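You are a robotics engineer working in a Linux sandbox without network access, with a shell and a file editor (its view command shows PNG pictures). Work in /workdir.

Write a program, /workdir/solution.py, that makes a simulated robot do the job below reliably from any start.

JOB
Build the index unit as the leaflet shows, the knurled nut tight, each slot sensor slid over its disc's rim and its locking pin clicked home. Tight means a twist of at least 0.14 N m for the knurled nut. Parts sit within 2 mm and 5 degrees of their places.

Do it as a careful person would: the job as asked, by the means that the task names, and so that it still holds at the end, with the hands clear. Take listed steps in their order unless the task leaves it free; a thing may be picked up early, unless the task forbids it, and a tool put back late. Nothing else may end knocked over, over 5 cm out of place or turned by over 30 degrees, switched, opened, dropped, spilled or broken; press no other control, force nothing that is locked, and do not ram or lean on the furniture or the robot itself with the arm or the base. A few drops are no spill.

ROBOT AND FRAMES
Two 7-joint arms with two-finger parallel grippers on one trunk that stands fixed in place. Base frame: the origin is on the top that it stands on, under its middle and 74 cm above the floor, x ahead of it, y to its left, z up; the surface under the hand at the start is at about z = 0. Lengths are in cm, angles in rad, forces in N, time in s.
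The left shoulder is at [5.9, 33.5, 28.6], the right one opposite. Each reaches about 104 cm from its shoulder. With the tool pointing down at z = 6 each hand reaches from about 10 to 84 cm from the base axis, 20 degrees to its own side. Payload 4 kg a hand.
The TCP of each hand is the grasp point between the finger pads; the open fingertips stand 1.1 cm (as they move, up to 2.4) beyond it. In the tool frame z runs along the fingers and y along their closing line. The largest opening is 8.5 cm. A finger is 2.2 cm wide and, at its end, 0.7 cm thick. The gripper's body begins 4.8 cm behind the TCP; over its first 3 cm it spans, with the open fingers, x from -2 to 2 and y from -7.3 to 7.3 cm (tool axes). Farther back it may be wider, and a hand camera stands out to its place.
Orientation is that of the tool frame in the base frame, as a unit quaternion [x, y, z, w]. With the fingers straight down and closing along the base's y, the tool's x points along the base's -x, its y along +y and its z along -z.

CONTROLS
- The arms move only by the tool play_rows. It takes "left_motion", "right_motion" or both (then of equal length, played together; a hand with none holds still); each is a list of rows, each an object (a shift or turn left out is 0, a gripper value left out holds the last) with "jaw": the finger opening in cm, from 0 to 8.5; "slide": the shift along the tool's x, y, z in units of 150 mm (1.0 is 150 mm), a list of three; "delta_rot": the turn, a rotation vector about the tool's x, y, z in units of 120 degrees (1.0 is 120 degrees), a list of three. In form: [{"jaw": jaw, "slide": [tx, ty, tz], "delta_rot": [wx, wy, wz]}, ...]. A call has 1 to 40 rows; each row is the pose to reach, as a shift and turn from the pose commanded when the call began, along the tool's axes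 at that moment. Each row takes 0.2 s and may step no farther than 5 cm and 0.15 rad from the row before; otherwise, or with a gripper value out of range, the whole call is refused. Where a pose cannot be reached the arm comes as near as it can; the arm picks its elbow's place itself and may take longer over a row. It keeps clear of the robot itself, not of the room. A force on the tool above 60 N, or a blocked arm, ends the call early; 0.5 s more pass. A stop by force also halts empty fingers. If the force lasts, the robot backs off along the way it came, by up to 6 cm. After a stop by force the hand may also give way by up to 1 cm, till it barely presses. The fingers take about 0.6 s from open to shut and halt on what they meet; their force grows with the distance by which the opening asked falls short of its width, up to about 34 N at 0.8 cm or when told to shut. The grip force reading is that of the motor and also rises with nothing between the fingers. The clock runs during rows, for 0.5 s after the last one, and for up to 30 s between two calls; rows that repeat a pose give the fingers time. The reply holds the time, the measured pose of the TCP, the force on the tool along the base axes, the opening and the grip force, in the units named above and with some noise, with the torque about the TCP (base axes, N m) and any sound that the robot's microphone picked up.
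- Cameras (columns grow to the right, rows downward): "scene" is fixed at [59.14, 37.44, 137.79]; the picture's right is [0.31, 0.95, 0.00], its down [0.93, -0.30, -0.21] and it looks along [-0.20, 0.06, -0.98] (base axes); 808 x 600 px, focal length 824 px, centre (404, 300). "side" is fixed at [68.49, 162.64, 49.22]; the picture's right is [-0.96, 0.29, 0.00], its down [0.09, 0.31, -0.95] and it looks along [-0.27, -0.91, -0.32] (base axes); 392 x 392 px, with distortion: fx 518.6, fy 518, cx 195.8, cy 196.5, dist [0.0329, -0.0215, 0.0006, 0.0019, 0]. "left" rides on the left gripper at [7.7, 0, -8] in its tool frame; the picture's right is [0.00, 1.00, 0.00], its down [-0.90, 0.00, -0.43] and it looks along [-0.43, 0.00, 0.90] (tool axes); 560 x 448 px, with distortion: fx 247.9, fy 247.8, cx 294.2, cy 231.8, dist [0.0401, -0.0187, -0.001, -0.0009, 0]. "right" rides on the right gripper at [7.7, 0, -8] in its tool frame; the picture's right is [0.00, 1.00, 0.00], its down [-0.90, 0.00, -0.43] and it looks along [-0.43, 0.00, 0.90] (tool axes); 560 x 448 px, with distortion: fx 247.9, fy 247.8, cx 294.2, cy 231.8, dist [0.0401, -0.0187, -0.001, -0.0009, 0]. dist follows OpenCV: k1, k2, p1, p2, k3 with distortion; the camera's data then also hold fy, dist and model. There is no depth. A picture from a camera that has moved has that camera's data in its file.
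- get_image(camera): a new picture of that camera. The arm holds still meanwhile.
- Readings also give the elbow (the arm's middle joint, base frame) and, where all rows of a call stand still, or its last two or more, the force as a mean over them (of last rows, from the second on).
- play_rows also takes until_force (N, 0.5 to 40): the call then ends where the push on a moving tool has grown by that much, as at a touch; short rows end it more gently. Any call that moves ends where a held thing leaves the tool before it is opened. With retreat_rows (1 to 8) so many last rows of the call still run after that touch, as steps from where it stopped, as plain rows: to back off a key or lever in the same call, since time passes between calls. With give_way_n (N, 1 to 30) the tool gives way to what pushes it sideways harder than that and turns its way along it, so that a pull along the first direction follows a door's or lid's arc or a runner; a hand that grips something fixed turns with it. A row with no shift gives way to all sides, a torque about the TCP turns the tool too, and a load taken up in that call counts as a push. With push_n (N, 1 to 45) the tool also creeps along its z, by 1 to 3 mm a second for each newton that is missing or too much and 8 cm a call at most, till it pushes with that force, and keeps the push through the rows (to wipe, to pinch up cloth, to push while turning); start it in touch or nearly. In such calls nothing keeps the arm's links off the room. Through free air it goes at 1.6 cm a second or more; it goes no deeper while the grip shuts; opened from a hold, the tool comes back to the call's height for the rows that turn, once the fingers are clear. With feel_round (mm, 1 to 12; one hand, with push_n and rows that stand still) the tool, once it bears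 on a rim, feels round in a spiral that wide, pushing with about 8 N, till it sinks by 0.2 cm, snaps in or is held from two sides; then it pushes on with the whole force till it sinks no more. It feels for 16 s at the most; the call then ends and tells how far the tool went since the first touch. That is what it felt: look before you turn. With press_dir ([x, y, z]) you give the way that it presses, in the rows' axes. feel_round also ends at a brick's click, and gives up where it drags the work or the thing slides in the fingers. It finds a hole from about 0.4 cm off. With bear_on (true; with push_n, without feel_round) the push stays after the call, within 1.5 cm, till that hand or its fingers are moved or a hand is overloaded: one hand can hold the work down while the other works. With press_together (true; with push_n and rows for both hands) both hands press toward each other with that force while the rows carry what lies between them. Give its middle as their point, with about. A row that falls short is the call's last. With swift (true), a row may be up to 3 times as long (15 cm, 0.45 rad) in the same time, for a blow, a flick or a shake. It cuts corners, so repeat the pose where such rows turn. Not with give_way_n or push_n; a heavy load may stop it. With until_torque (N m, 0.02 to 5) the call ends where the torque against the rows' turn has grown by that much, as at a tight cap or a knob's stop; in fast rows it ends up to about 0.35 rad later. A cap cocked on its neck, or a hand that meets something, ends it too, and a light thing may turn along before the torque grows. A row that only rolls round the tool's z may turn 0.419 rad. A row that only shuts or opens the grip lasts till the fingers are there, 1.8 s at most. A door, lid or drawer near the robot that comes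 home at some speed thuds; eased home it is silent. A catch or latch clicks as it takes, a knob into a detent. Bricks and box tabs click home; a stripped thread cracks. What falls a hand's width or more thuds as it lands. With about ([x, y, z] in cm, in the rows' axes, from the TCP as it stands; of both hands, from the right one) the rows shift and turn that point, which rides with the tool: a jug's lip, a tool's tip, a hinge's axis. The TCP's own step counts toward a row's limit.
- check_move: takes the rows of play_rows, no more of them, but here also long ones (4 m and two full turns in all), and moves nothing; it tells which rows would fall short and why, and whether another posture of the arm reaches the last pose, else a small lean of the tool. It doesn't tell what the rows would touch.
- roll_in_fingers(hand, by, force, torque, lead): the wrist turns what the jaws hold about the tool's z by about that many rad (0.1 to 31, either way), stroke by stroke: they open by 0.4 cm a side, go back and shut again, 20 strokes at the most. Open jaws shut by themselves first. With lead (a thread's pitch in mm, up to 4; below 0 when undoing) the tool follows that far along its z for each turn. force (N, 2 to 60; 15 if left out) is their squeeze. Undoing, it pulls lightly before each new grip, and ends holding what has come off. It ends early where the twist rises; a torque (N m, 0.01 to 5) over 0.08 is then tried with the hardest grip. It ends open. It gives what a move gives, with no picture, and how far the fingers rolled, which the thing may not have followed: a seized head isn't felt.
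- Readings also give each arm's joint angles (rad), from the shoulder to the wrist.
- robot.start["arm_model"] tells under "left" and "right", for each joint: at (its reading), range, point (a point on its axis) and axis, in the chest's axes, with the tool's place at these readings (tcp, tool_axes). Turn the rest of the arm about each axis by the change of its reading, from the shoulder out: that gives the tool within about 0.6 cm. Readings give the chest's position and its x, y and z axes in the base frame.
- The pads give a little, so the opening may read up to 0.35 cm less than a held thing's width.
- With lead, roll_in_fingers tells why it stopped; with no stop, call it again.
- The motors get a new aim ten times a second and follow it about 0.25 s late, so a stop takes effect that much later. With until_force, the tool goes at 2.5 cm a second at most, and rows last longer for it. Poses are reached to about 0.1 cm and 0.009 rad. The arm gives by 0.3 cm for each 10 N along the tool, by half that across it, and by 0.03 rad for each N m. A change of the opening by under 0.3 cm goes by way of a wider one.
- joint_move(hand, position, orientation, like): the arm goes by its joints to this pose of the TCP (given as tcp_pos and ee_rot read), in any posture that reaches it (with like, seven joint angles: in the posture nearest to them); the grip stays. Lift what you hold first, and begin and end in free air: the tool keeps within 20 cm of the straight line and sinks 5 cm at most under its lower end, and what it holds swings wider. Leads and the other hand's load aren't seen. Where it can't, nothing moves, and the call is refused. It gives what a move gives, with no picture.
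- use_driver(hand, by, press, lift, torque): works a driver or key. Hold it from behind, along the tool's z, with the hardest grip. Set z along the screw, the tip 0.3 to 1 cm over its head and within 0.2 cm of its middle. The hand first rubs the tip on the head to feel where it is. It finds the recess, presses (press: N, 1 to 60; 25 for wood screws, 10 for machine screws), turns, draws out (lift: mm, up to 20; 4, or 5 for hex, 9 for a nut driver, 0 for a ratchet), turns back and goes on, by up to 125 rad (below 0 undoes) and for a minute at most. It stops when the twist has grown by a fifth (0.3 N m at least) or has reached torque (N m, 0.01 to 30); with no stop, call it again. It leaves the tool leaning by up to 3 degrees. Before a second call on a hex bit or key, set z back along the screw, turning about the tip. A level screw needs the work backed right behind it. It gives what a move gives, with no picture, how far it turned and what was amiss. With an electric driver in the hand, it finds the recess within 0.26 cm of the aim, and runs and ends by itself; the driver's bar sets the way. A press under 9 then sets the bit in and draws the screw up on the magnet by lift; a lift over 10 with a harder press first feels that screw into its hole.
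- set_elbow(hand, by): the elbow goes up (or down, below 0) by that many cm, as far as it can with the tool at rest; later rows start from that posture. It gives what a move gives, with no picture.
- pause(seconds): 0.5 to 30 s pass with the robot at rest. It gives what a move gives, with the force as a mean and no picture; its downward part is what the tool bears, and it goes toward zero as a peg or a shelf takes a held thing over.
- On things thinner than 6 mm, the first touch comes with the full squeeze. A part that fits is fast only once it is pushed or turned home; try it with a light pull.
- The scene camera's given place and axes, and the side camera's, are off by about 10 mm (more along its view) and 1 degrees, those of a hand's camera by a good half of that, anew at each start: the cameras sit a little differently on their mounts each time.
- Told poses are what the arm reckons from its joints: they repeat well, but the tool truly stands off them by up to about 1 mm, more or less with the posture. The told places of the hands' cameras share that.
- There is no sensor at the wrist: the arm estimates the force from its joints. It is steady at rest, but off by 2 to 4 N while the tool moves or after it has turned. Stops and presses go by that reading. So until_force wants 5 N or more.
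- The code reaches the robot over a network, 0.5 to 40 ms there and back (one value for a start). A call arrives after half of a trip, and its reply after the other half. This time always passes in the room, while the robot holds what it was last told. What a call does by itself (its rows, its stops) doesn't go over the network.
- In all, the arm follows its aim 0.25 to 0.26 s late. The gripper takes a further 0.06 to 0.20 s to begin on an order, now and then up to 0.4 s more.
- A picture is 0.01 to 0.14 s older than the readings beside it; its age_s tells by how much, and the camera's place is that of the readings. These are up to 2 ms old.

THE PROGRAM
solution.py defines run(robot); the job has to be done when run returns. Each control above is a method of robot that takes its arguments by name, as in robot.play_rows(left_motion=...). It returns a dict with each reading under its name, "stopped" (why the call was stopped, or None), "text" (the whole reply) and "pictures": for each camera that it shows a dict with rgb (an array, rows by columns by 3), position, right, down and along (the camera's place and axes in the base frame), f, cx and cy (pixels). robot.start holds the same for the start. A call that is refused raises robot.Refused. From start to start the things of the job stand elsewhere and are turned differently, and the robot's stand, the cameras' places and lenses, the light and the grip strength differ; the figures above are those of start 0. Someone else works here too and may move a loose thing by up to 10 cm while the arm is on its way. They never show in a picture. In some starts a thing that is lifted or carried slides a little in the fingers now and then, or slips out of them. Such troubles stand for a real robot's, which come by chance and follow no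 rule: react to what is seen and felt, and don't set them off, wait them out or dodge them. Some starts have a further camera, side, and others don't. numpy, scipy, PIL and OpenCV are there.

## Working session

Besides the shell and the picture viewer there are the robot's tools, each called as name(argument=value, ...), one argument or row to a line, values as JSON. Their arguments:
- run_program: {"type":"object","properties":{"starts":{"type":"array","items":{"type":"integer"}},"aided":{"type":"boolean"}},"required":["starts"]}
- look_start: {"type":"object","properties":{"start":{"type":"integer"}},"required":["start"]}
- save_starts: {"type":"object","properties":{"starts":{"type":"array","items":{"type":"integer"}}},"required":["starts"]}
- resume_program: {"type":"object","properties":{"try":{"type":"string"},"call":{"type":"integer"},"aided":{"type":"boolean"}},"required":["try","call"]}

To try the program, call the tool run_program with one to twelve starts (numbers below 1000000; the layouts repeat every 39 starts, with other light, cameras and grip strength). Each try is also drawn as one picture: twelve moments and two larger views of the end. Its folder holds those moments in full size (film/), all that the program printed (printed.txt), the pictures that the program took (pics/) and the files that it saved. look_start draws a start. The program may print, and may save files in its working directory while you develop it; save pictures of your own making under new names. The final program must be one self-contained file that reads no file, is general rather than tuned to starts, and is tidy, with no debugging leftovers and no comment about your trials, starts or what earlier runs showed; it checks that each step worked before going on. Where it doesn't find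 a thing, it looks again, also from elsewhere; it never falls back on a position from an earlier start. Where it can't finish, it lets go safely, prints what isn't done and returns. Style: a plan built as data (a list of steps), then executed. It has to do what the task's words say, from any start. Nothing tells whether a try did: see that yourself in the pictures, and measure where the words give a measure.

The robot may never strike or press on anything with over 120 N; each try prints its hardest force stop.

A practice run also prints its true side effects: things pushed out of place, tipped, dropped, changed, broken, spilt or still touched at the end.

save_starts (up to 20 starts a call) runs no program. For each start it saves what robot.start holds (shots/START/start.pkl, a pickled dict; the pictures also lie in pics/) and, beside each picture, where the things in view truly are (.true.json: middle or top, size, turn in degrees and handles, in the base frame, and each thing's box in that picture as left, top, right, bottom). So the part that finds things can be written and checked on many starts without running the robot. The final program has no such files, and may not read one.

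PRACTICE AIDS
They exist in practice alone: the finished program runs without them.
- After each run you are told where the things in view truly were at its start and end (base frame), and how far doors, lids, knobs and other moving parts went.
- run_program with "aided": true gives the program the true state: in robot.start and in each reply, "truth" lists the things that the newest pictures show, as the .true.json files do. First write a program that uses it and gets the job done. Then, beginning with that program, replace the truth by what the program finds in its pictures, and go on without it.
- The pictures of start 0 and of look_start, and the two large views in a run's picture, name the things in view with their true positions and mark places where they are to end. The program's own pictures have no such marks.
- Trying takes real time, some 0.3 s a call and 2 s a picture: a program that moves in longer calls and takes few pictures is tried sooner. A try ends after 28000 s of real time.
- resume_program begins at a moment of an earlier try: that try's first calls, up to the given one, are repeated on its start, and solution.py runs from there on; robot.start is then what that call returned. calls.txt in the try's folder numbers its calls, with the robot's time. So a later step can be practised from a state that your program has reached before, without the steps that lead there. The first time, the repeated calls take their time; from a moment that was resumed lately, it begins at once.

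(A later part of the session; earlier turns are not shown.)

View /workdir/pics/a.png

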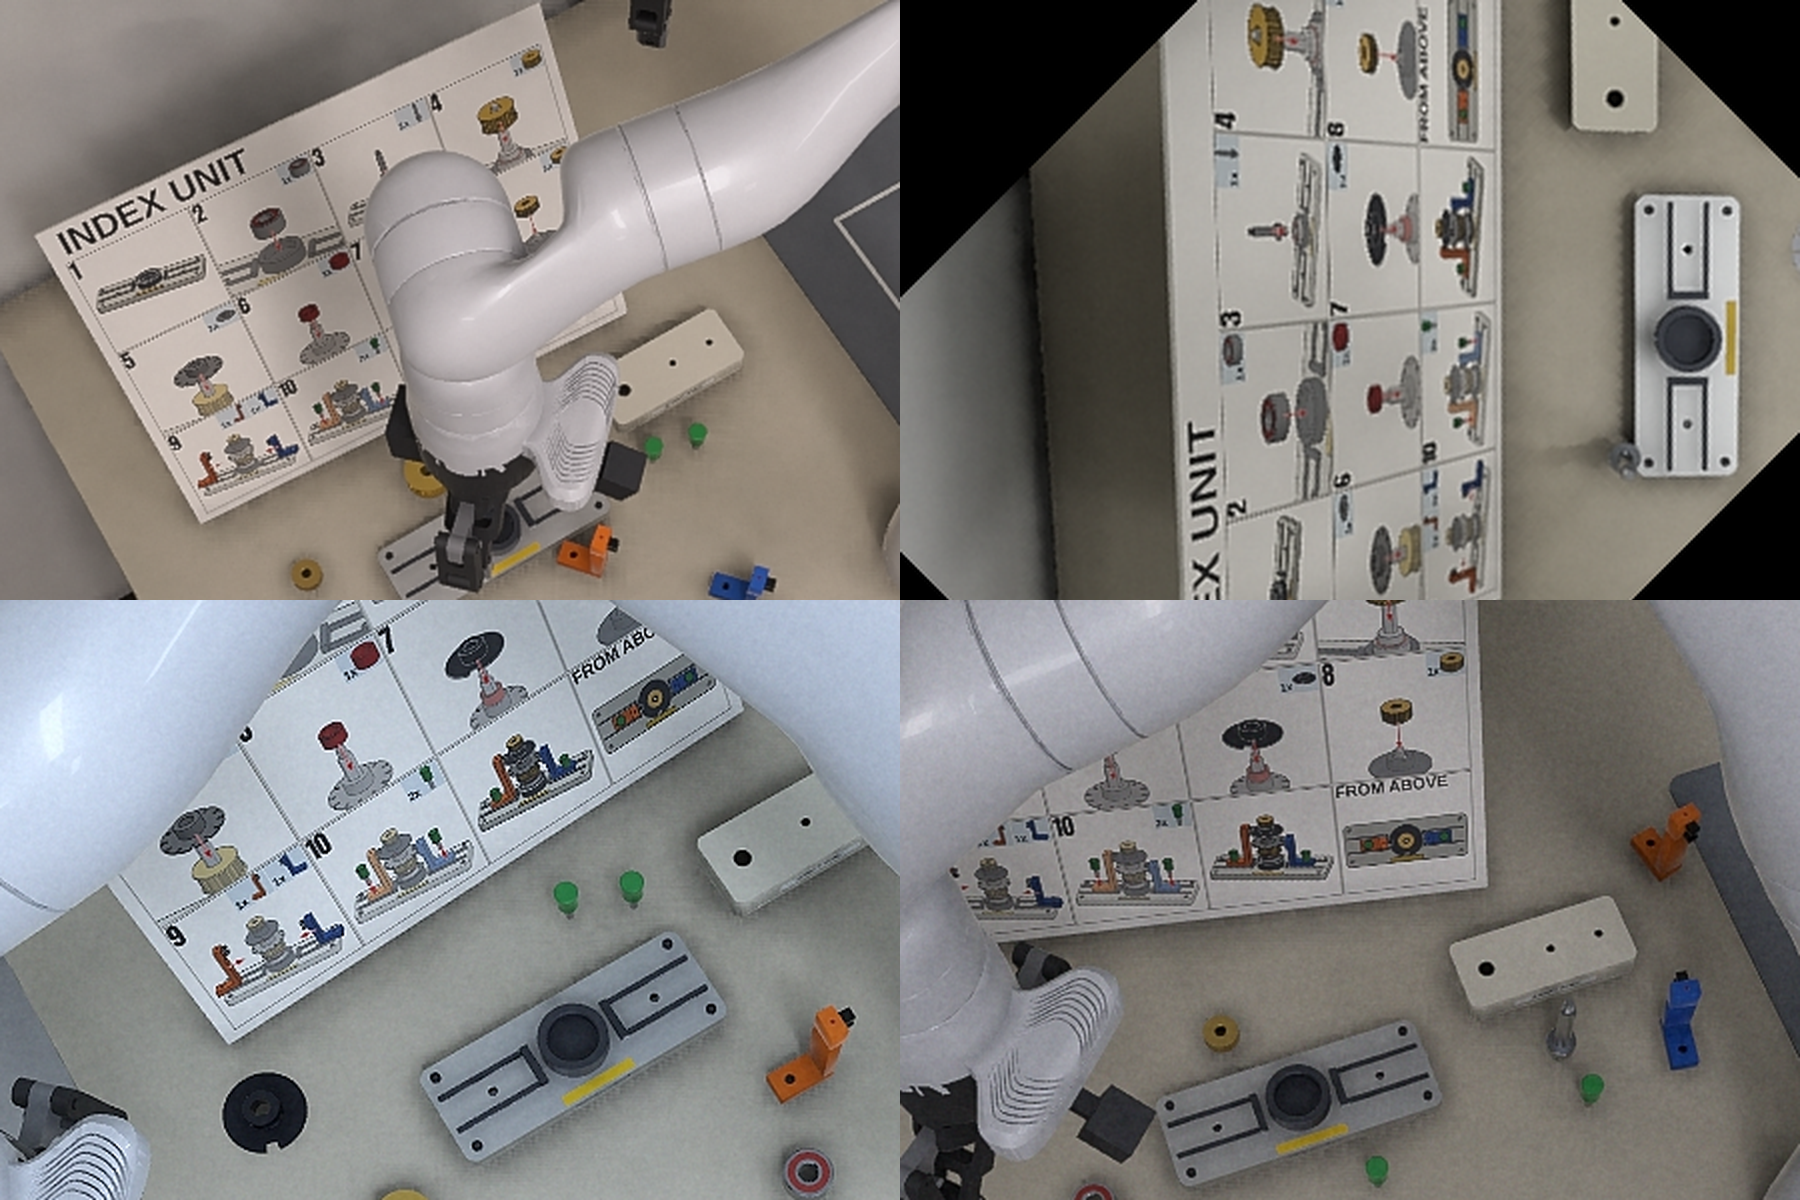

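```bash
cd /workdir; mkdir -p dev; cat > dev/base0.py <<'E'
import numpy as np, pickle, json
from scipy.spatial.transform import Rotation as Rot
R0=np.diag([-1.,1,-1])
CAM=np.array([7.7,0,-8.])
ALONG=np.array([-0.43,0,0.9028])
def ori(yaw,pitch=0):
    return Rot.from_euler('z',yaw,degrees=True).as_matrix()@Rot.from_euler('y',-pitch,degrees=True).as_matrix()@R0
class Arm:
    def __init__(s,robot,side='left'):
        s.r=robot; s.side=side; s.last=robot.start; s.sync()
    def meas(s):
        return np.array(s.last[s.side+'_tcp_pos'],float),Rot.from_quat(s.last[s.side+'_ee_rot']).as_matrix()
    def sync(s):
        s.p,s.R=s.meas()
    def rows(s,p,R,jaw=None,step=3.,astep=.14,n=None):
        d=s.R.T@(np.array(p)-s.p); w=Rot.from_matrix(s.R.T@R).as_rotvec()
        n=n or int(max(1,np.ceil(np.linalg.norm(d)/step),np.ceil(np.linalg.norm(w)/astep)))
        out=[]
        for i in range(1,n+1):
            r={'slide':list(d*i/n/15),'delta_rot':list(w*i/n/np.radians(120))}
            if jaw is not None: r['jaw']=jaw
            out.append(r)
        return out
    def play(s,rows,**k):
        s.last=s.r.play_rows(**{s.side+'_motion':rows},**k); s.sync(); return s.last
    def go(s,p,R=None,jaw=None,step=3.,n=None,**k):
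        R=s.R if R is None else R
        r=s.play(s.rows(p,R,jaw,step,n=n),**k)
        print('go',np.round(p,2),'->',s.p,'rot err',np.round(np.degrees(Rot.from_matrix(R@s.R.T).as_rotvec()),2),r['stopped'],r[s.side+'_contact_force'],r[s.side+'_gripper_width'],r[s.side+'_joint angles'])
        return r
    def view(s,target,dist,yaw,pitch):
        R=ori(yaw,pitch); c=np.array(target)-dist*R@ALONG
        return c-R@CAM,R
E
cat dev/base0.py > solution.py; cat >> solution.py <<'E'
def run(robot):
    a=Arm(robot)
    print(robot.start.get('truth'))
    c=np.array([57.9,22.0,13.3]); u=np.array([np.cos(np.radians(44)),np.sin(np.radians(44)),0]); n=np.array([-u[1],u[0],0])
    up=np.array([0,0,.89])-.45*n
    c=c+n*3
    r=a.go(*a.view(c,27,-46,37))
    print(r['text']); print(r.keys()); print(r['pictures'].keys())
    r=robot.get_image(camera='left'); print(r['text'],r.keys())
    for du,dv in [(12,3),(0,3),(-12,3),(-12,-7),(0,-7),(12,-7)]:
        a.go(*a.view(c+du*u+dv*up,16.5,-46,37 if dv>0 else 25))
        robot.get_image(camera='left')
    r=a.go(*a.view(c,27,-46,37))
E
```

```text
(no output)
```

run_program(
  starts=[0],
  aided=true,
)

```text
start 0: the program ran to its end; ended at 14 s after 15 calls; force stops 0; side effects: none; picture: runs/004_start0/film.png
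truly, at the start (base frame, cm): ball bearing middle [58.9, 52.6, 0.8], turned 120.0 degrees; index shaft middle [37.6, 58.5, 4.1], turned -75.0 degrees; timing pulley middle [40.8, 66.9, 0.9], turned 108.0 degrees; slotted disc middle [56.8, 64.7, 0.6], turned 15.0 degrees; spacer ring middle [47.1, 57.2, 0.5], turned 105.0 degrees; home disc middle [47.2, 73.6, 0.6], turned -168.0 degrees; short slot sensor middle [26.8, 16.8, 2.8], turned 19.0 degrees; tall slot sensor middle [32.1, 49.2, 3.9], turned 43.0 degrees; knurled nut middle [59.7, 45.7, 0.7], turned 0.0 degrees; locking pin middle [29.3, 35.4, 1.8], turned -120.0 degrees; locking pin middle [21.0, 35.8, 1.8], turned -61.0 degrees; index unit leaflet middle [57.9, 22.0, 13.3], turned -136.0 degrees; shaft board middle [35.7, 25.8, 1.1], turned -135.0 degrees
truly, at the end (base frame, cm): ball bearing middle [58.9, 52.6, 0.8], turned 120.0 degrees; index shaft middle [37.6, 58.5, 4.1], turned -75.0 degrees; timing pulley middle [40.8, 66.9, 0.9], turned 108.0 degrees; slotted disc middle [56.8, 64.7, 0.6], turned 15.0 degrees; spacer ring middle [47.1, 57.2, 0.5], turned 105.0 degrees; home disc middle [47.2, 73.6, 0.6], turned -168.0 degrees; short slot sensor middle [26.8, 16.8, 2.8], turned 19.0 degrees; tall slot sensor middle [32.1, 49.2, 3.9], turned 43.0 degrees; knurled nut middle [59.7, 45.7, 0.7], turned 0.0 degrees; locking pin middle [29.3, 35.4, 1.8], turned -120.0 degrees; locking pin middle [21.0, 35.8, 1.8], turned -61.0 degrees; index unit leaflet middle [57.9, 22.0, 13.3], turned -136.0 degrees; shaft board middle [35.7, 25.8, 1.1], turned -135.0 degrees
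6.75 33.55 23.97] rot err [-0.27  0.06 -0.3 ] None [-1.5, 0.6, 0.5] 8.52 [-0.384, 0.183, 0.096, 2.129, -0.904, 0.845, -1.237]
time_s: 2.3
left_tcp_pos: [46.75, 33.55, 23.97]
left_ee_rot: [0.369, 0.874, -0.121, 0.292]
left_contact_force: [-1.5, 0.6, 0.5]
left_torque: [-0.02, -0.06, -0.11]
left_gripper_width: 8.52
left_gripper_force: 0.0
left_joint angles: [-0.384, 0.183, 0.096, 2.129, -0.904, 0.845, -1.237]
left_elbow: [13.0, 36.39, 69.9]
right_tcp_pos: [37.16, 5.75, 25.54]
right_ee_rot: [0.0, 1.0, 0.0, 0.0]
right_contact_force: [0.8, -0.7, 0.0]
right_torque: [0.09, 0.16, -0.03]
right_gripper_width: 8.52
right_gripper_force: 0.0
right_joint angles: [0.915, 0.485, 0.038, 1.384, -0.019, 1.271, 2.267]
right_elbow: [18.4, -17.7, 65.8]
left joints allow a turn about the tool's z of: [4.363, -1.745]
chest position: [0.01, 0.02, 28.57]
chest axes: [[1.0, 0.0, 0.0], [0.0, 1.0, 0.0], [0.0, 0.0, 1.0]]
dict_keys(['stopped', 'text', 'time_s', 'left_tcp_pos', 'left_ee_rot', 'left_contact_force', 'left_torque', 'left_gripper_width', 'left_gripper_force', 'left_joint angles', 'left_elbow', 'right_tcp_pos', 'right_ee_rot', 'right_contact_force', 'right_torque', 'right_gripper_width', 'right_gripper_force', 'right_joint angles', 'right_elbow', "left joints allow a turn about the tool's z of", 'chest position', 'chest axes', 'truth', 'pictures'])
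dict_keys([])
taken dict_keys(['stopped', 'text', 'taken', 'truth', 'pictures'])
go [62.84 34.16 21.84] -> [62.93 34.01 21.86] rot err [0.06 0.   0.22] None [-1.1, 0.4, 1.2] 8.52 [-0.26, 0.52, 0.089, 1.681, -0.883, 0.855, -1.431]
go [54.21 25.82 21.84] -> [54.15 25.82 21.86] rot err [0.14 0.09 0.11] None [-2.0, -0.3, 1.2] 8.52 [-0.168, 0.321, 0.017, 2.025, -0.988, 0.654, -1.388]
go [45.57 17.49 21.84] -> [45.55 17.5  21.81] rot err [-0.12 -0.24  0.03] None [-1.2, 0.3, 0.6] 8.52 [-0.009, 0.148, -0.093, 2.276, -1.107, 0.445, -1.459]
go [43.35 19.79 13.58] -> [43.39 19.79 13.61] rot err [0.14 0.3  0.17] None [-1.0, 0.1, 0.4] 8.52 [0.077, 0.305, -0.059, 2.307, -0.977, 0.305, -1.557]
go [51.98 28.13 13.58] -> [51.91 28.14 13.59] rot err [-0.03 -0.05 -0.32] None [-2.1, 0.3, 1.2] 8.52 [-0.061, 0.44, 0.082, 2.051, -0.822, 0.531, -1.518]
go [60.62 36.46 13.58] -> [60.64 36.41 13.54] rot err [-0.08 -0.22  0.22] None [-0.2, 0.2, -0.9] 8.52 [-0.183, 0.616, 0.141, 1.702, -0.712, 0.756, -1.531]
go [46.8  33.49 24.03] -> [46.91 33.51 23.95] rot err [ 0.29  0.06 -0.39] None [-1.9, 1.1, 0.8] 8.52 [-0.407, 0.192, 0.073, 2.126, -0.911, 0.846, -1.234]
```

```bash
cd /workdir; ls -R runs/004_start0; cat runs/004_start0/calls.txt | cut -c1-200; head -c 600 runs/004_start0/printed.txt; python -c "
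from PIL import Image
import glob
F=sorted(glob.glob('runs/004_start0/pics/*left.png'))
print(F)
F=F[-6:]
for k in range(3):
  W=Image.new('RGB',(1680,1920))
  for i,f in enumerate([F[k],F[5-k]]):
    W.paste(Image.open(f).crop((0,0,560,320)).resize((1680,960),Image.LANCZOS),(0,i*960))
  W.save(f'pics/l{k}.png')"
```

```text
runs/004_start0:
calls.txt
film
film.png
pics
printed.txt
solution.py

runs/004_start0/film:
00_0s.png
01_0s.png
02_5s.png
03_5s.png
04_5s.png
05_5s.png
06_12s.png
07_12s.png
08_12s.png
09_12s.png
10_14s.png
11_14s.png

runs/004_start0/pics:
000_left.json
000_left.png
000_right.json
000_right.png
000_scene.json
000_scene.png
000_side.json
000_side.png
002_left.json
002_left.png
004_left.json
004_left.png
007_left.json
007_left.png
009_left.json
009_left.png
011_left.json
011_left.png
013_left.json
013_left.png
016_left.json
016_left.png
1 2.3 s play_rows
2 2.3 s get_image
3 4.1 s play_rows
4 4.1 s get_image
5 5.4 s play_rows
6 5.4 s get_image
7 7.1 s play_rows
8 7.1 s get_image
9 8.2 s play_rows
10 8.2 s get_image
11 10.3 s play_rows
12 10.4 s get_image
13 11.9 s play_rows
14 11.9 s get_image
15 14.4 s play_rows
[{'name': 'ball bearing', 'centre': [58.9, 52.6, 0.8], 'size': [3.2, 3.2, 1.6], 'yaw': 120.0, 'tilt': 0, 'foot_top_z': [0.0, 1.6]}, {'name': 'index shaft', 'centre': [37.6, 58.5, 4.1], 'size': [2.2, 2.2, 8.2], 'yaw': -75.0, 'tilt': 0, 'foot_top_z': [0.0, 8.2]}, {'name': 'timing pulley', 'centre': [40.8, 66.9, 0.9], 'size': [4.0, 4.0, 1.8], 'yaw': 108.0, 'tilt': 0, 'foot_top_z': [0.0, 1.8]}, {'name': 'slotted disc', 'centre': [56.8, 64.7, 0.6], 'size': [5.5, 5.5, 1.1], 'yaw': 15.0, 'tilt': 0, 'foot_top_z': [0.0, 1.1]}, {'name': 'spacer ring', 'centre': [47.1, 57.2, 0.5], 'size': [2.0, 2.0, 1.0]['runs/004_start0/pics/000_left.png', 'runs/004_start0/pics/002_left.png',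 'runs/004_start0/pics/004_left.png', 'runs/004_start0/pics/007_left.png', 'runs/004_start0/pics/009_left.png', 'runs/004_start0/pics/011_left.png', 'runs/004_start0/pics/013_left.png', 'runs/004_start0/pics/016_left.png']
```

View /workdir/pics/l0.png

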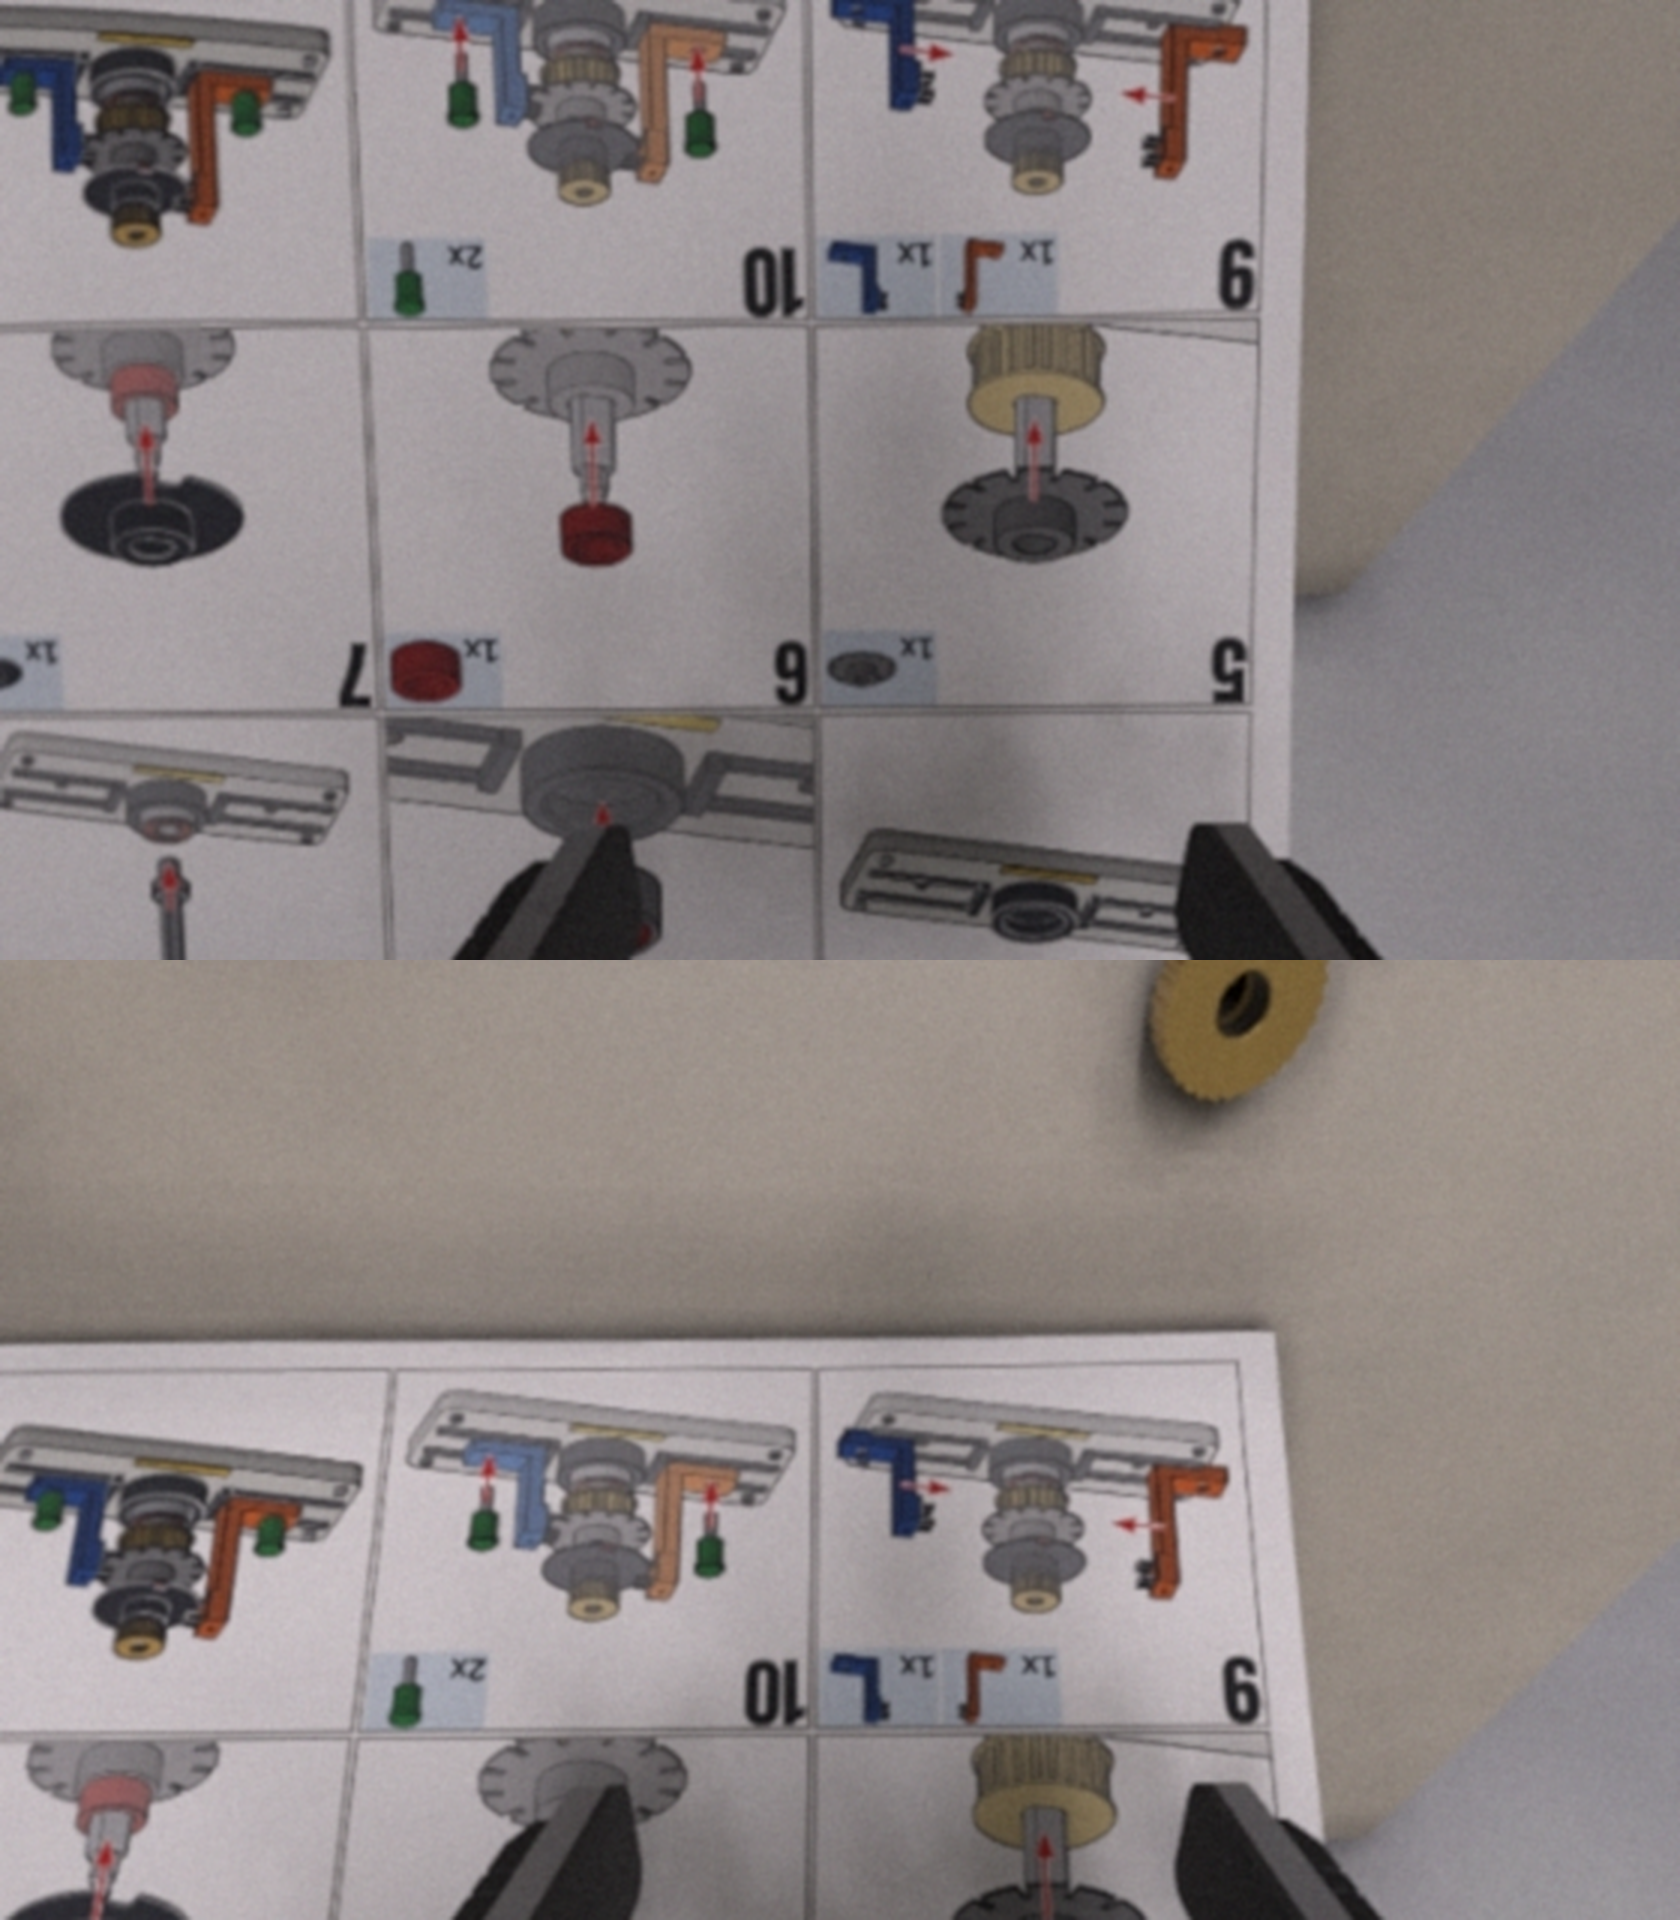

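View /workdir/pics/l2.png

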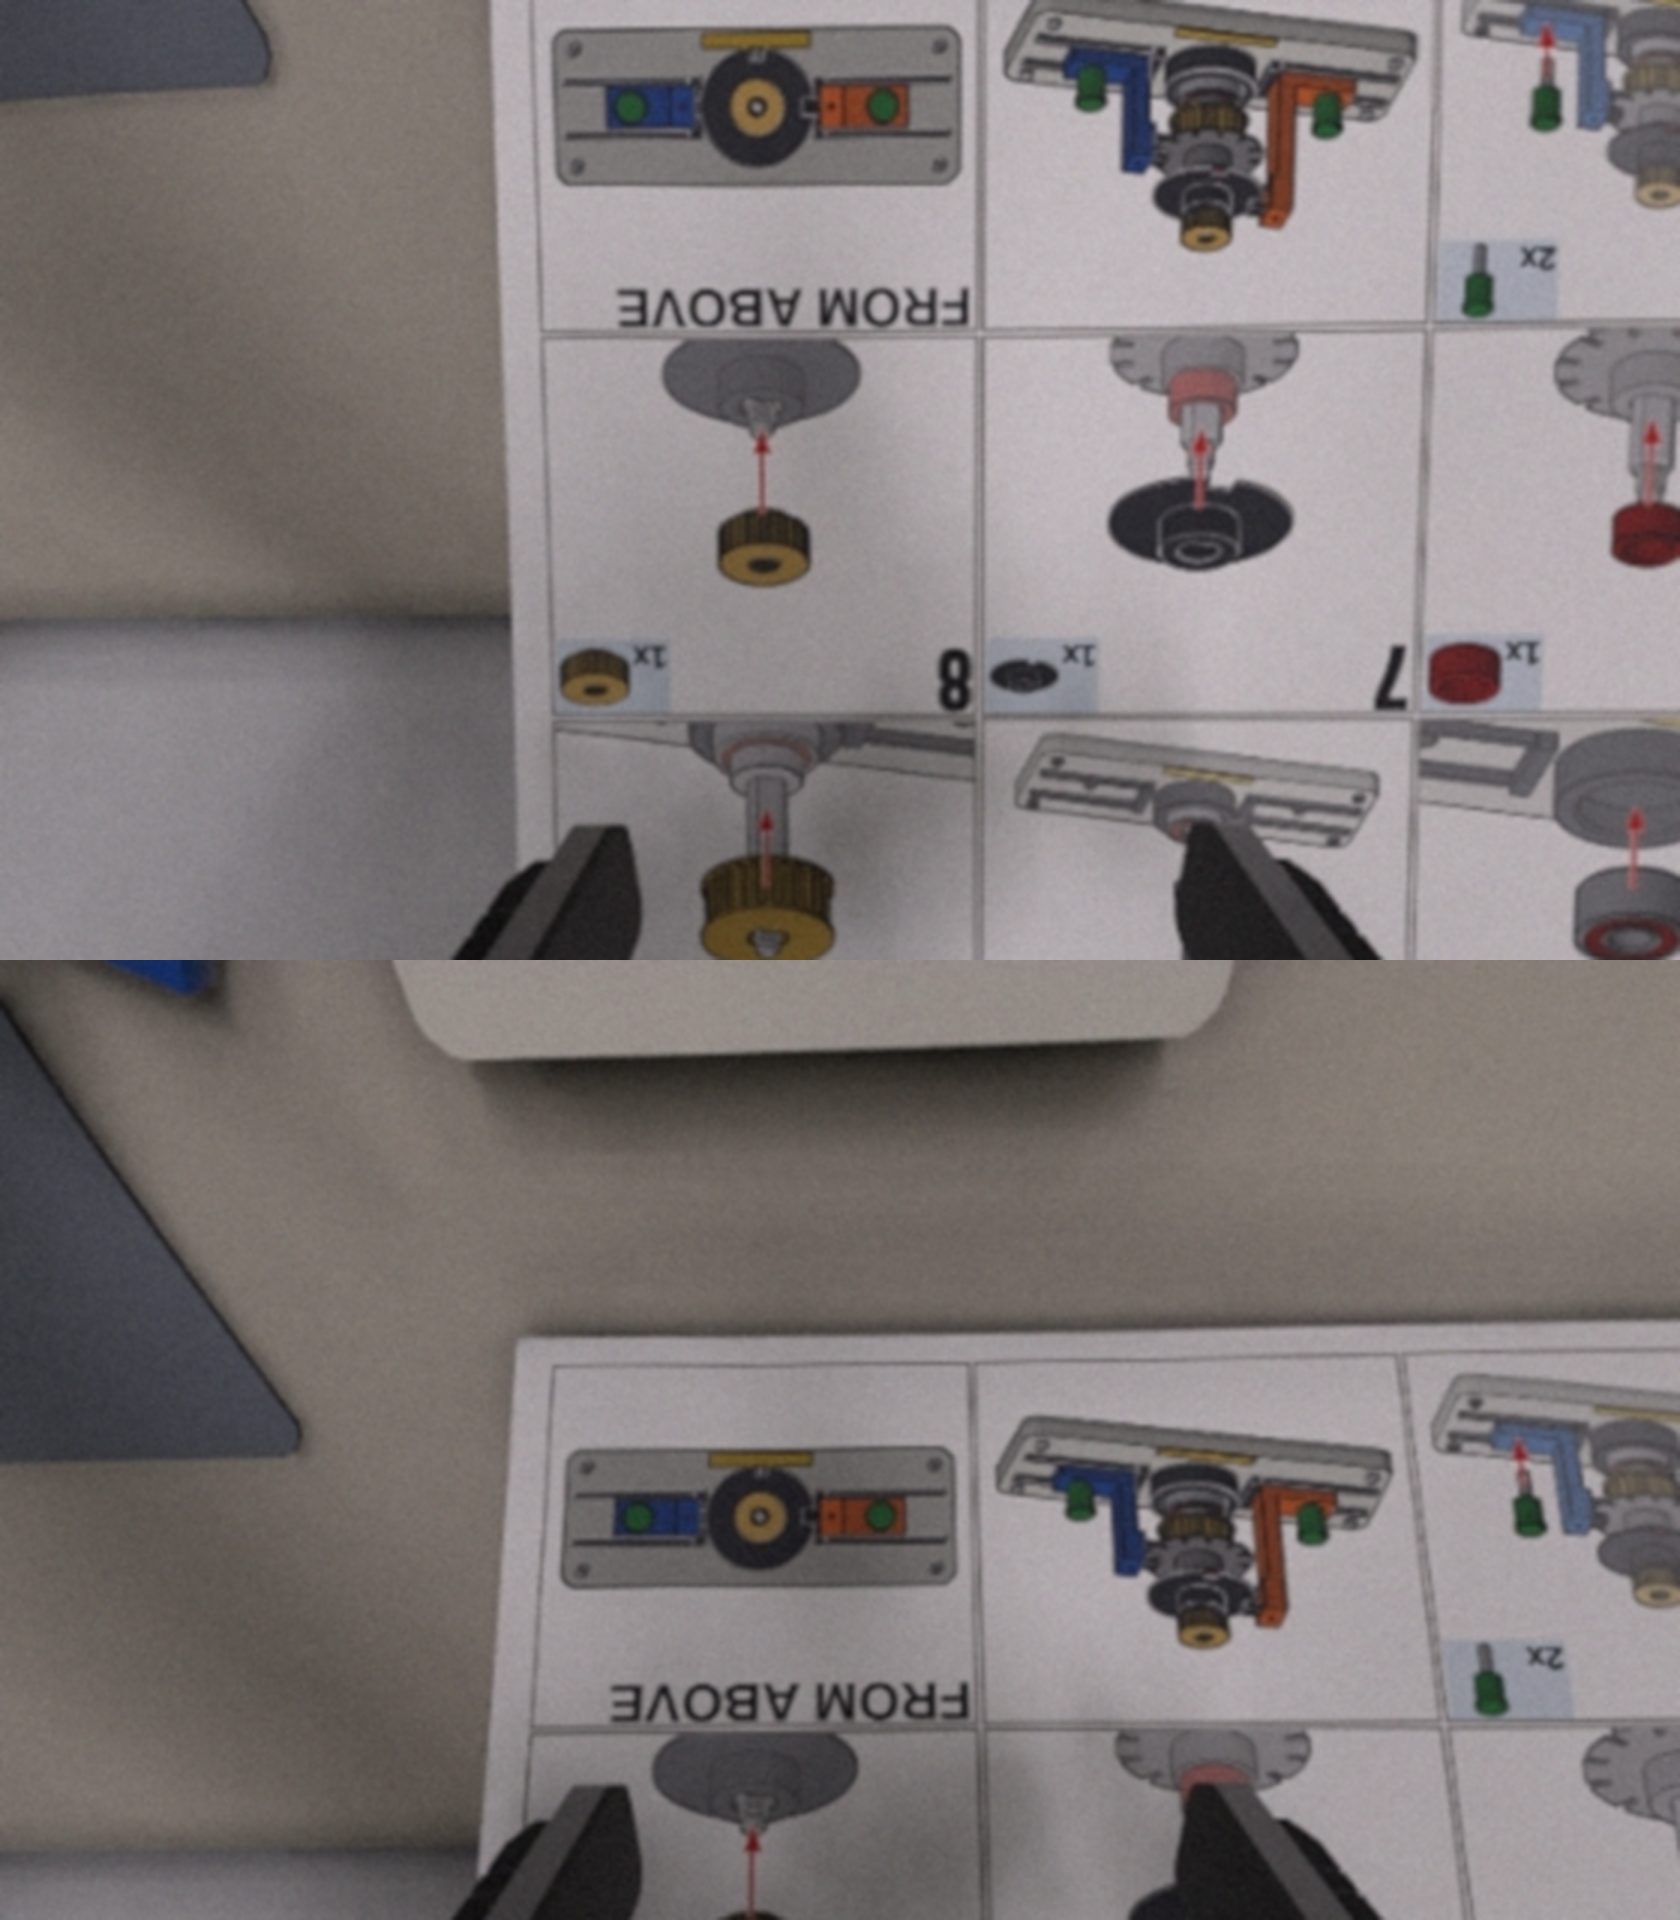

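```bash
cd /workdir; cat dev/base0.py > solution.py; cat >> solution.py <<'E'
def run(robot):
    a=Arm(robot)
    T=robot.start['truth']
    T.append({'name':'plate','centre':[45.3,43.3,1.0],'size':[0,0,3.]})
    out=[]
    for t in T:
        if 'leaflet' in t['name']: continue
        c=np.array(t['centre']); top=t['size'][2]
        a.go([a.p[0],a.p[1],14],ori(-45))
        a.go([c[0],c[1],14],ori(-45))
        tz=max(top-4,4.0) if top<8 else 8
        if 'sensor' in t['name']: tz=top+1.5
        if 'plate' in t['name']: tz=5
        d=np.array([np.cos(np.radians(-45)),np.sin(np.radians(-45)),0])
        for off in (0,4):
            a.go(np.array([c[0],c[1],tz if off==0 else max(tz,top-2)])+off*d,ori(-45))
            r=robot.get_image(camera='left'); out.append((t['name'],r['pictures']['left'],r['truth']))
    pickle.dump(out,open('close.pkl','wb'))
    a.go([a.p[0],a.p[1],14],ori(-45))
E
```

```text
(no output)
```

run_program(
  starts=[0],
  aided=true,
)

```text
start 0: the program ran to its end; ended at 79 s after 79 calls; force stops 0; side effects: none; picture: runs/005_start0/film.png
truly, at the start (base frame, cm): ball bearing middle [58.9, 52.6, 0.8], turned 120.0 degrees; index shaft middle [37.6, 58.5, 4.1], turned -75.0 degrees; timing pulley middle [40.8, 66.9, 0.9], turned 108.0 degrees; slotted disc middle [56.8, 64.7, 0.6], turned 15.0 degrees; spacer ring middle [47.1, 57.2, 0.5], turned 105.0 degrees; home disc middle [47.2, 73.6, 0.6], turned -168.0 degrees; short slot sensor middle [26.8, 16.8, 2.8], turned 19.0 degrees; tall slot sensor middle [32.1, 49.2, 3.9], turned 43.0 degrees; knurled nut middle [59.7, 45.7, 0.7], turned 0.0 degrees; locking pin middle [29.3, 35.4, 1.8], turned -120.0 degrees; locking pin middle [21.0, 35.8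, 1.8], turned -61.0 degrees; index unit leaflet middle [57.9, 22.0, 13.3], turned -136.0 degrees; shaft board middle [35.7, 25.8, 1.1], turned -135.0 degrees
truly, at the end (base frame, cm): ball bearing middle [58.9, 52.6, 0.8], turned 120.0 degrees; index shaft middle [37.6, 58.5, 4.1], turned -75.0 degrees; timing pulley middle [40.8, 66.9, 0.9], turned 108.0 degrees; slotted disc middle [56.8, 64.7, 0.6], turned 15.0 degrees; spacer ring middle [47.1, 57.2, 0.5], turned 105.0 degrees; home disc middle [47.2, 73.6, 0.6], turned -168.0 degrees; short slot sensor middle [26.8, 16.8, 2.8], turned 19.0 degrees; tall slot sensor middle [32.1, 49.2, 3.9], turned 43.0 degrees; knurled nut middle [59.7, 45.7, 0.7], turned 0.0 degrees; locking pin middle [29.3, 35.4, 1.8], turned -120.0 degrees; locking pin middle [21.0, 35.8, 1.8], turned -61.0 degrees; index unit leaflet middle [57.9, 22.0, 13.3], turned -136.0 degrees; shaft board middle [35.7, 25.8, 1.1], turned -135.0 degrees
3, 0.3] 8.52 [0.028, 0.78, 0.394, 1.278, -0.307, 1.138, -1.963]
go [29.3 35.4 14. ] -> [29.28 35.32 14.08] rot err [0.04 0.11 0.13] None [-1.3, -0.1, -1.5] 8.52 [0.302, 0.112, 0.45, 2.407, -0.084, 0.634, -2.143]
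go [29.3 35.4  4. ] -> [29.26 35.47  3.95] rot err [-0.18 -0.42  0.18] None [-0.3, -1.1, -0.2] 8.52 [0.0, 0.471, 0.138, 2.529, -0.372, 0.162, -1.862]
go [32.13 32.57  4.  ] -> [32.13 32.52  4.07] rot err [ 0.04  0.11 -0.33] None [-1.0, -0.3, -1.2] 8.52 [0.155, 0.487, 0.187, 2.456, -0.407, 0.223, -1.955]
go [32.13 32.52 14.  ] -> [32.17 32.6  14.  ] rot err [0.26 0.02 0.28] None [-1.6, -0.9, -0.2] 8.52 [0.408, 0.175, 0.461, 2.335, -0.133, 0.653, -2.199]
go [21.  35.8 14. ] -> [23.6  35.07 14.01] rot err [-0.26 -0.02 -0.33] None [-1.5, 0.6, -0.2] 8.52 [-0.147, -0.009, -0.03, 2.536, 0.007, 0.614, -2.251]
go [21.  35.8  4. ] -> [23.6  35.07 14.01] rot err [-0.26 -0.02 -0.33] None [-1.4, 0.4, -0.5] 8.52 [-0.143, -0.009, -0.028, 2.536, 0.007, 0.614, -2.251]
go [23.83 32.97  4.  ] -> [23.59 35.04 13.92] rot err [-0.26 -0.02 -0.33] None [-2.0, -0.3, 0.2] 8.52 [-0.143, -0.005, -0.028, 2.538, 0.007, 0.609, -2.251]
go [23.59 35.04 14.  ] -> [23.6  35.06 14.02] rot err [-0.26 -0.02 -0.33] None [-0.8, -0.3, -0.2] 8.52 [-0.143, -0.009, -0.026, 2.536, 0.007, 0.614, -2.251]
go [35.7 25.8 14. ] -> [35.76 25.76 13.98] rot err [-0.45 -0.19 -0.23] None [-0.9, -0.6, 0.1] 8.52 [0.127, 0.265, -0.134, 2.19, 0.065, 0.691, -2.669]
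go [35.7 25.8  4. ] -> [35.71 25.79  4.  ] rot err [-0.06  0.15 -0.23] None [-1.0, -0.4, 0.2] 8.52 [0.19, 0.529, -0.059, 2.311, 0.108, 0.302, -2.705]
go [38.53 22.97  4.  ] -> [38.56 23.02  4.01] rot err [0.26 0.02 0.28] None [-1.4, 0.3, -0.1] 8.52 [0.243, 0.565, -0.065, 2.201, 0.08, 0.377, -2.721]
go [38.56 23.02 14.  ] -> [38.5  22.98 14.06] rot err [-0.21  0.09 -0.23] None [-0.7, -0.6, -1.1] 8.52 [0.243, 0.321, -0.07, 2.096, 0.038, 0.726, -2.698]
go [45.3 43.3 14. ] -> [45.38 43.36 13.79] rot err [ 0.32 -0.13  0.03] None [-1.1, -0.2, -0.6] 8.52 [-0.269, 0.447, -0.009, 1.888, 0.0, 0.81, -2.094]
go [45.3 43.3  5. ] -> [45.27 43.21  4.99] rot err [ 0.12 -0.3   0.03] None [-0.9, -0.8, -0.7] 8.52 [-0.253, 0.62, 0.009, 1.977, -0.014, 0.55, -2.084]
go [48.13 40.47  5.  ] -> [48.11 40.44  5.01] rot err [-0.27  0.24  0.03] None [-1.4, -0.1, 0.6] 8.52 [-0.154, 0.644, 0.03, 1.915, -0.024, 0.578, -2.159]
go [48.11 40.44 14.  ] -> [48.1  40.54 14.05] rot err [-0.02  0.26  0.03] None [-1.0, 0.5, -1.1] 8.52 [-0.169, 0.475, 0.016, 1.826, -0.01, 0.836, -2.166]
```

```bash
cd /workdir; cat > dev/util.py <<'E'
import numpy as np, cv2, pickle, json, glob
from PIL import Image, ImageDraw
def proj(p,X):
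    X=np.atleast_2d(np.array(X,float))-p['position']
    z=X@p['along']; x=X@p['right']/z; y=X@p['down']/z
    k1,k2,p1,p2,k3=p.get('dist',[0]*5); r2=x*x+y*y; g=1+k1*r2+k2*r2*r2+k3*r2**3
    xd=x*g+2*p1*x*y+p2*(r2+2*x*x); yd=y*g+p1*(r2+2*y*y)+2*p2*x*y
    return np.stack([p['f']*xd+p['cx'],p.get('fy',p['f'])*yd+p['cy']],1)
def load(f):
    p={k:(np.array(v) if isinstance(v,list) else v) for k,v in json.load(open(f.replace('.png','.json'))).items()}
    p['rgb']=np.array(Image.open(f).convert('RGB')); return p
def sheet(ims,cols,name,labels=None):
    ims=[Image.fromarray(i) if isinstance(i,np.ndarray) else i for i in ims]
    w=max(i.size[0] for i in ims); h=max(i.size[1] for i in ims)
    W=Image.new('RGB',(w*cols,h*((len(ims)+cols-1)//cols)))
    for k,i in enumerate(ims):
        W.paste(i,((k%cols)*w,(k//cols)*h))
        if labels: ImageDraw.Draw(W).text(((k%cols)*w+3,(k//cols)*h+2),str(labels[k]),fill=(255,255,0),stroke_width=1,stroke_fill=(0,0,0))
    W.save(name)
def crop(rgb,u,v,h,size,gamma=1):
    im=Image.fromarray((255*(rgb/255.)**gamma).astype(np.uint8))
    u=int(round(u));v=int(round(v))
    return im.crop((u-h,v-h,u+h,v+h)).resize((size,size),Image.BICUBIC)
E
python - <<'E'
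import sys; sys.path.insert(0,'dev')
from util import *
o=pickle.load(open('runs/005_start0/close.pkl','rb'))
ims=[]
for i,(n,p,T) in enumerate(o[:20]):
    t=T[i//2]; u,v=proj(p,t['centre'])[0]
    ims.append(crop(p['rgb'],u,v,75 if t['size'][0]>5 or t['size'][2]>8 else 50,400,.75))
sheet(ims[:12],4,'pics/a.png'); sheet(ims[12:],4,'pics/b.png')
sheet([Image.fromarray(p['rgb']).resize((840,672),Image.BICUBIC) for n,p,T in o[-4:]],2,'pics/c.png')
E
```

```text
(no output)
```

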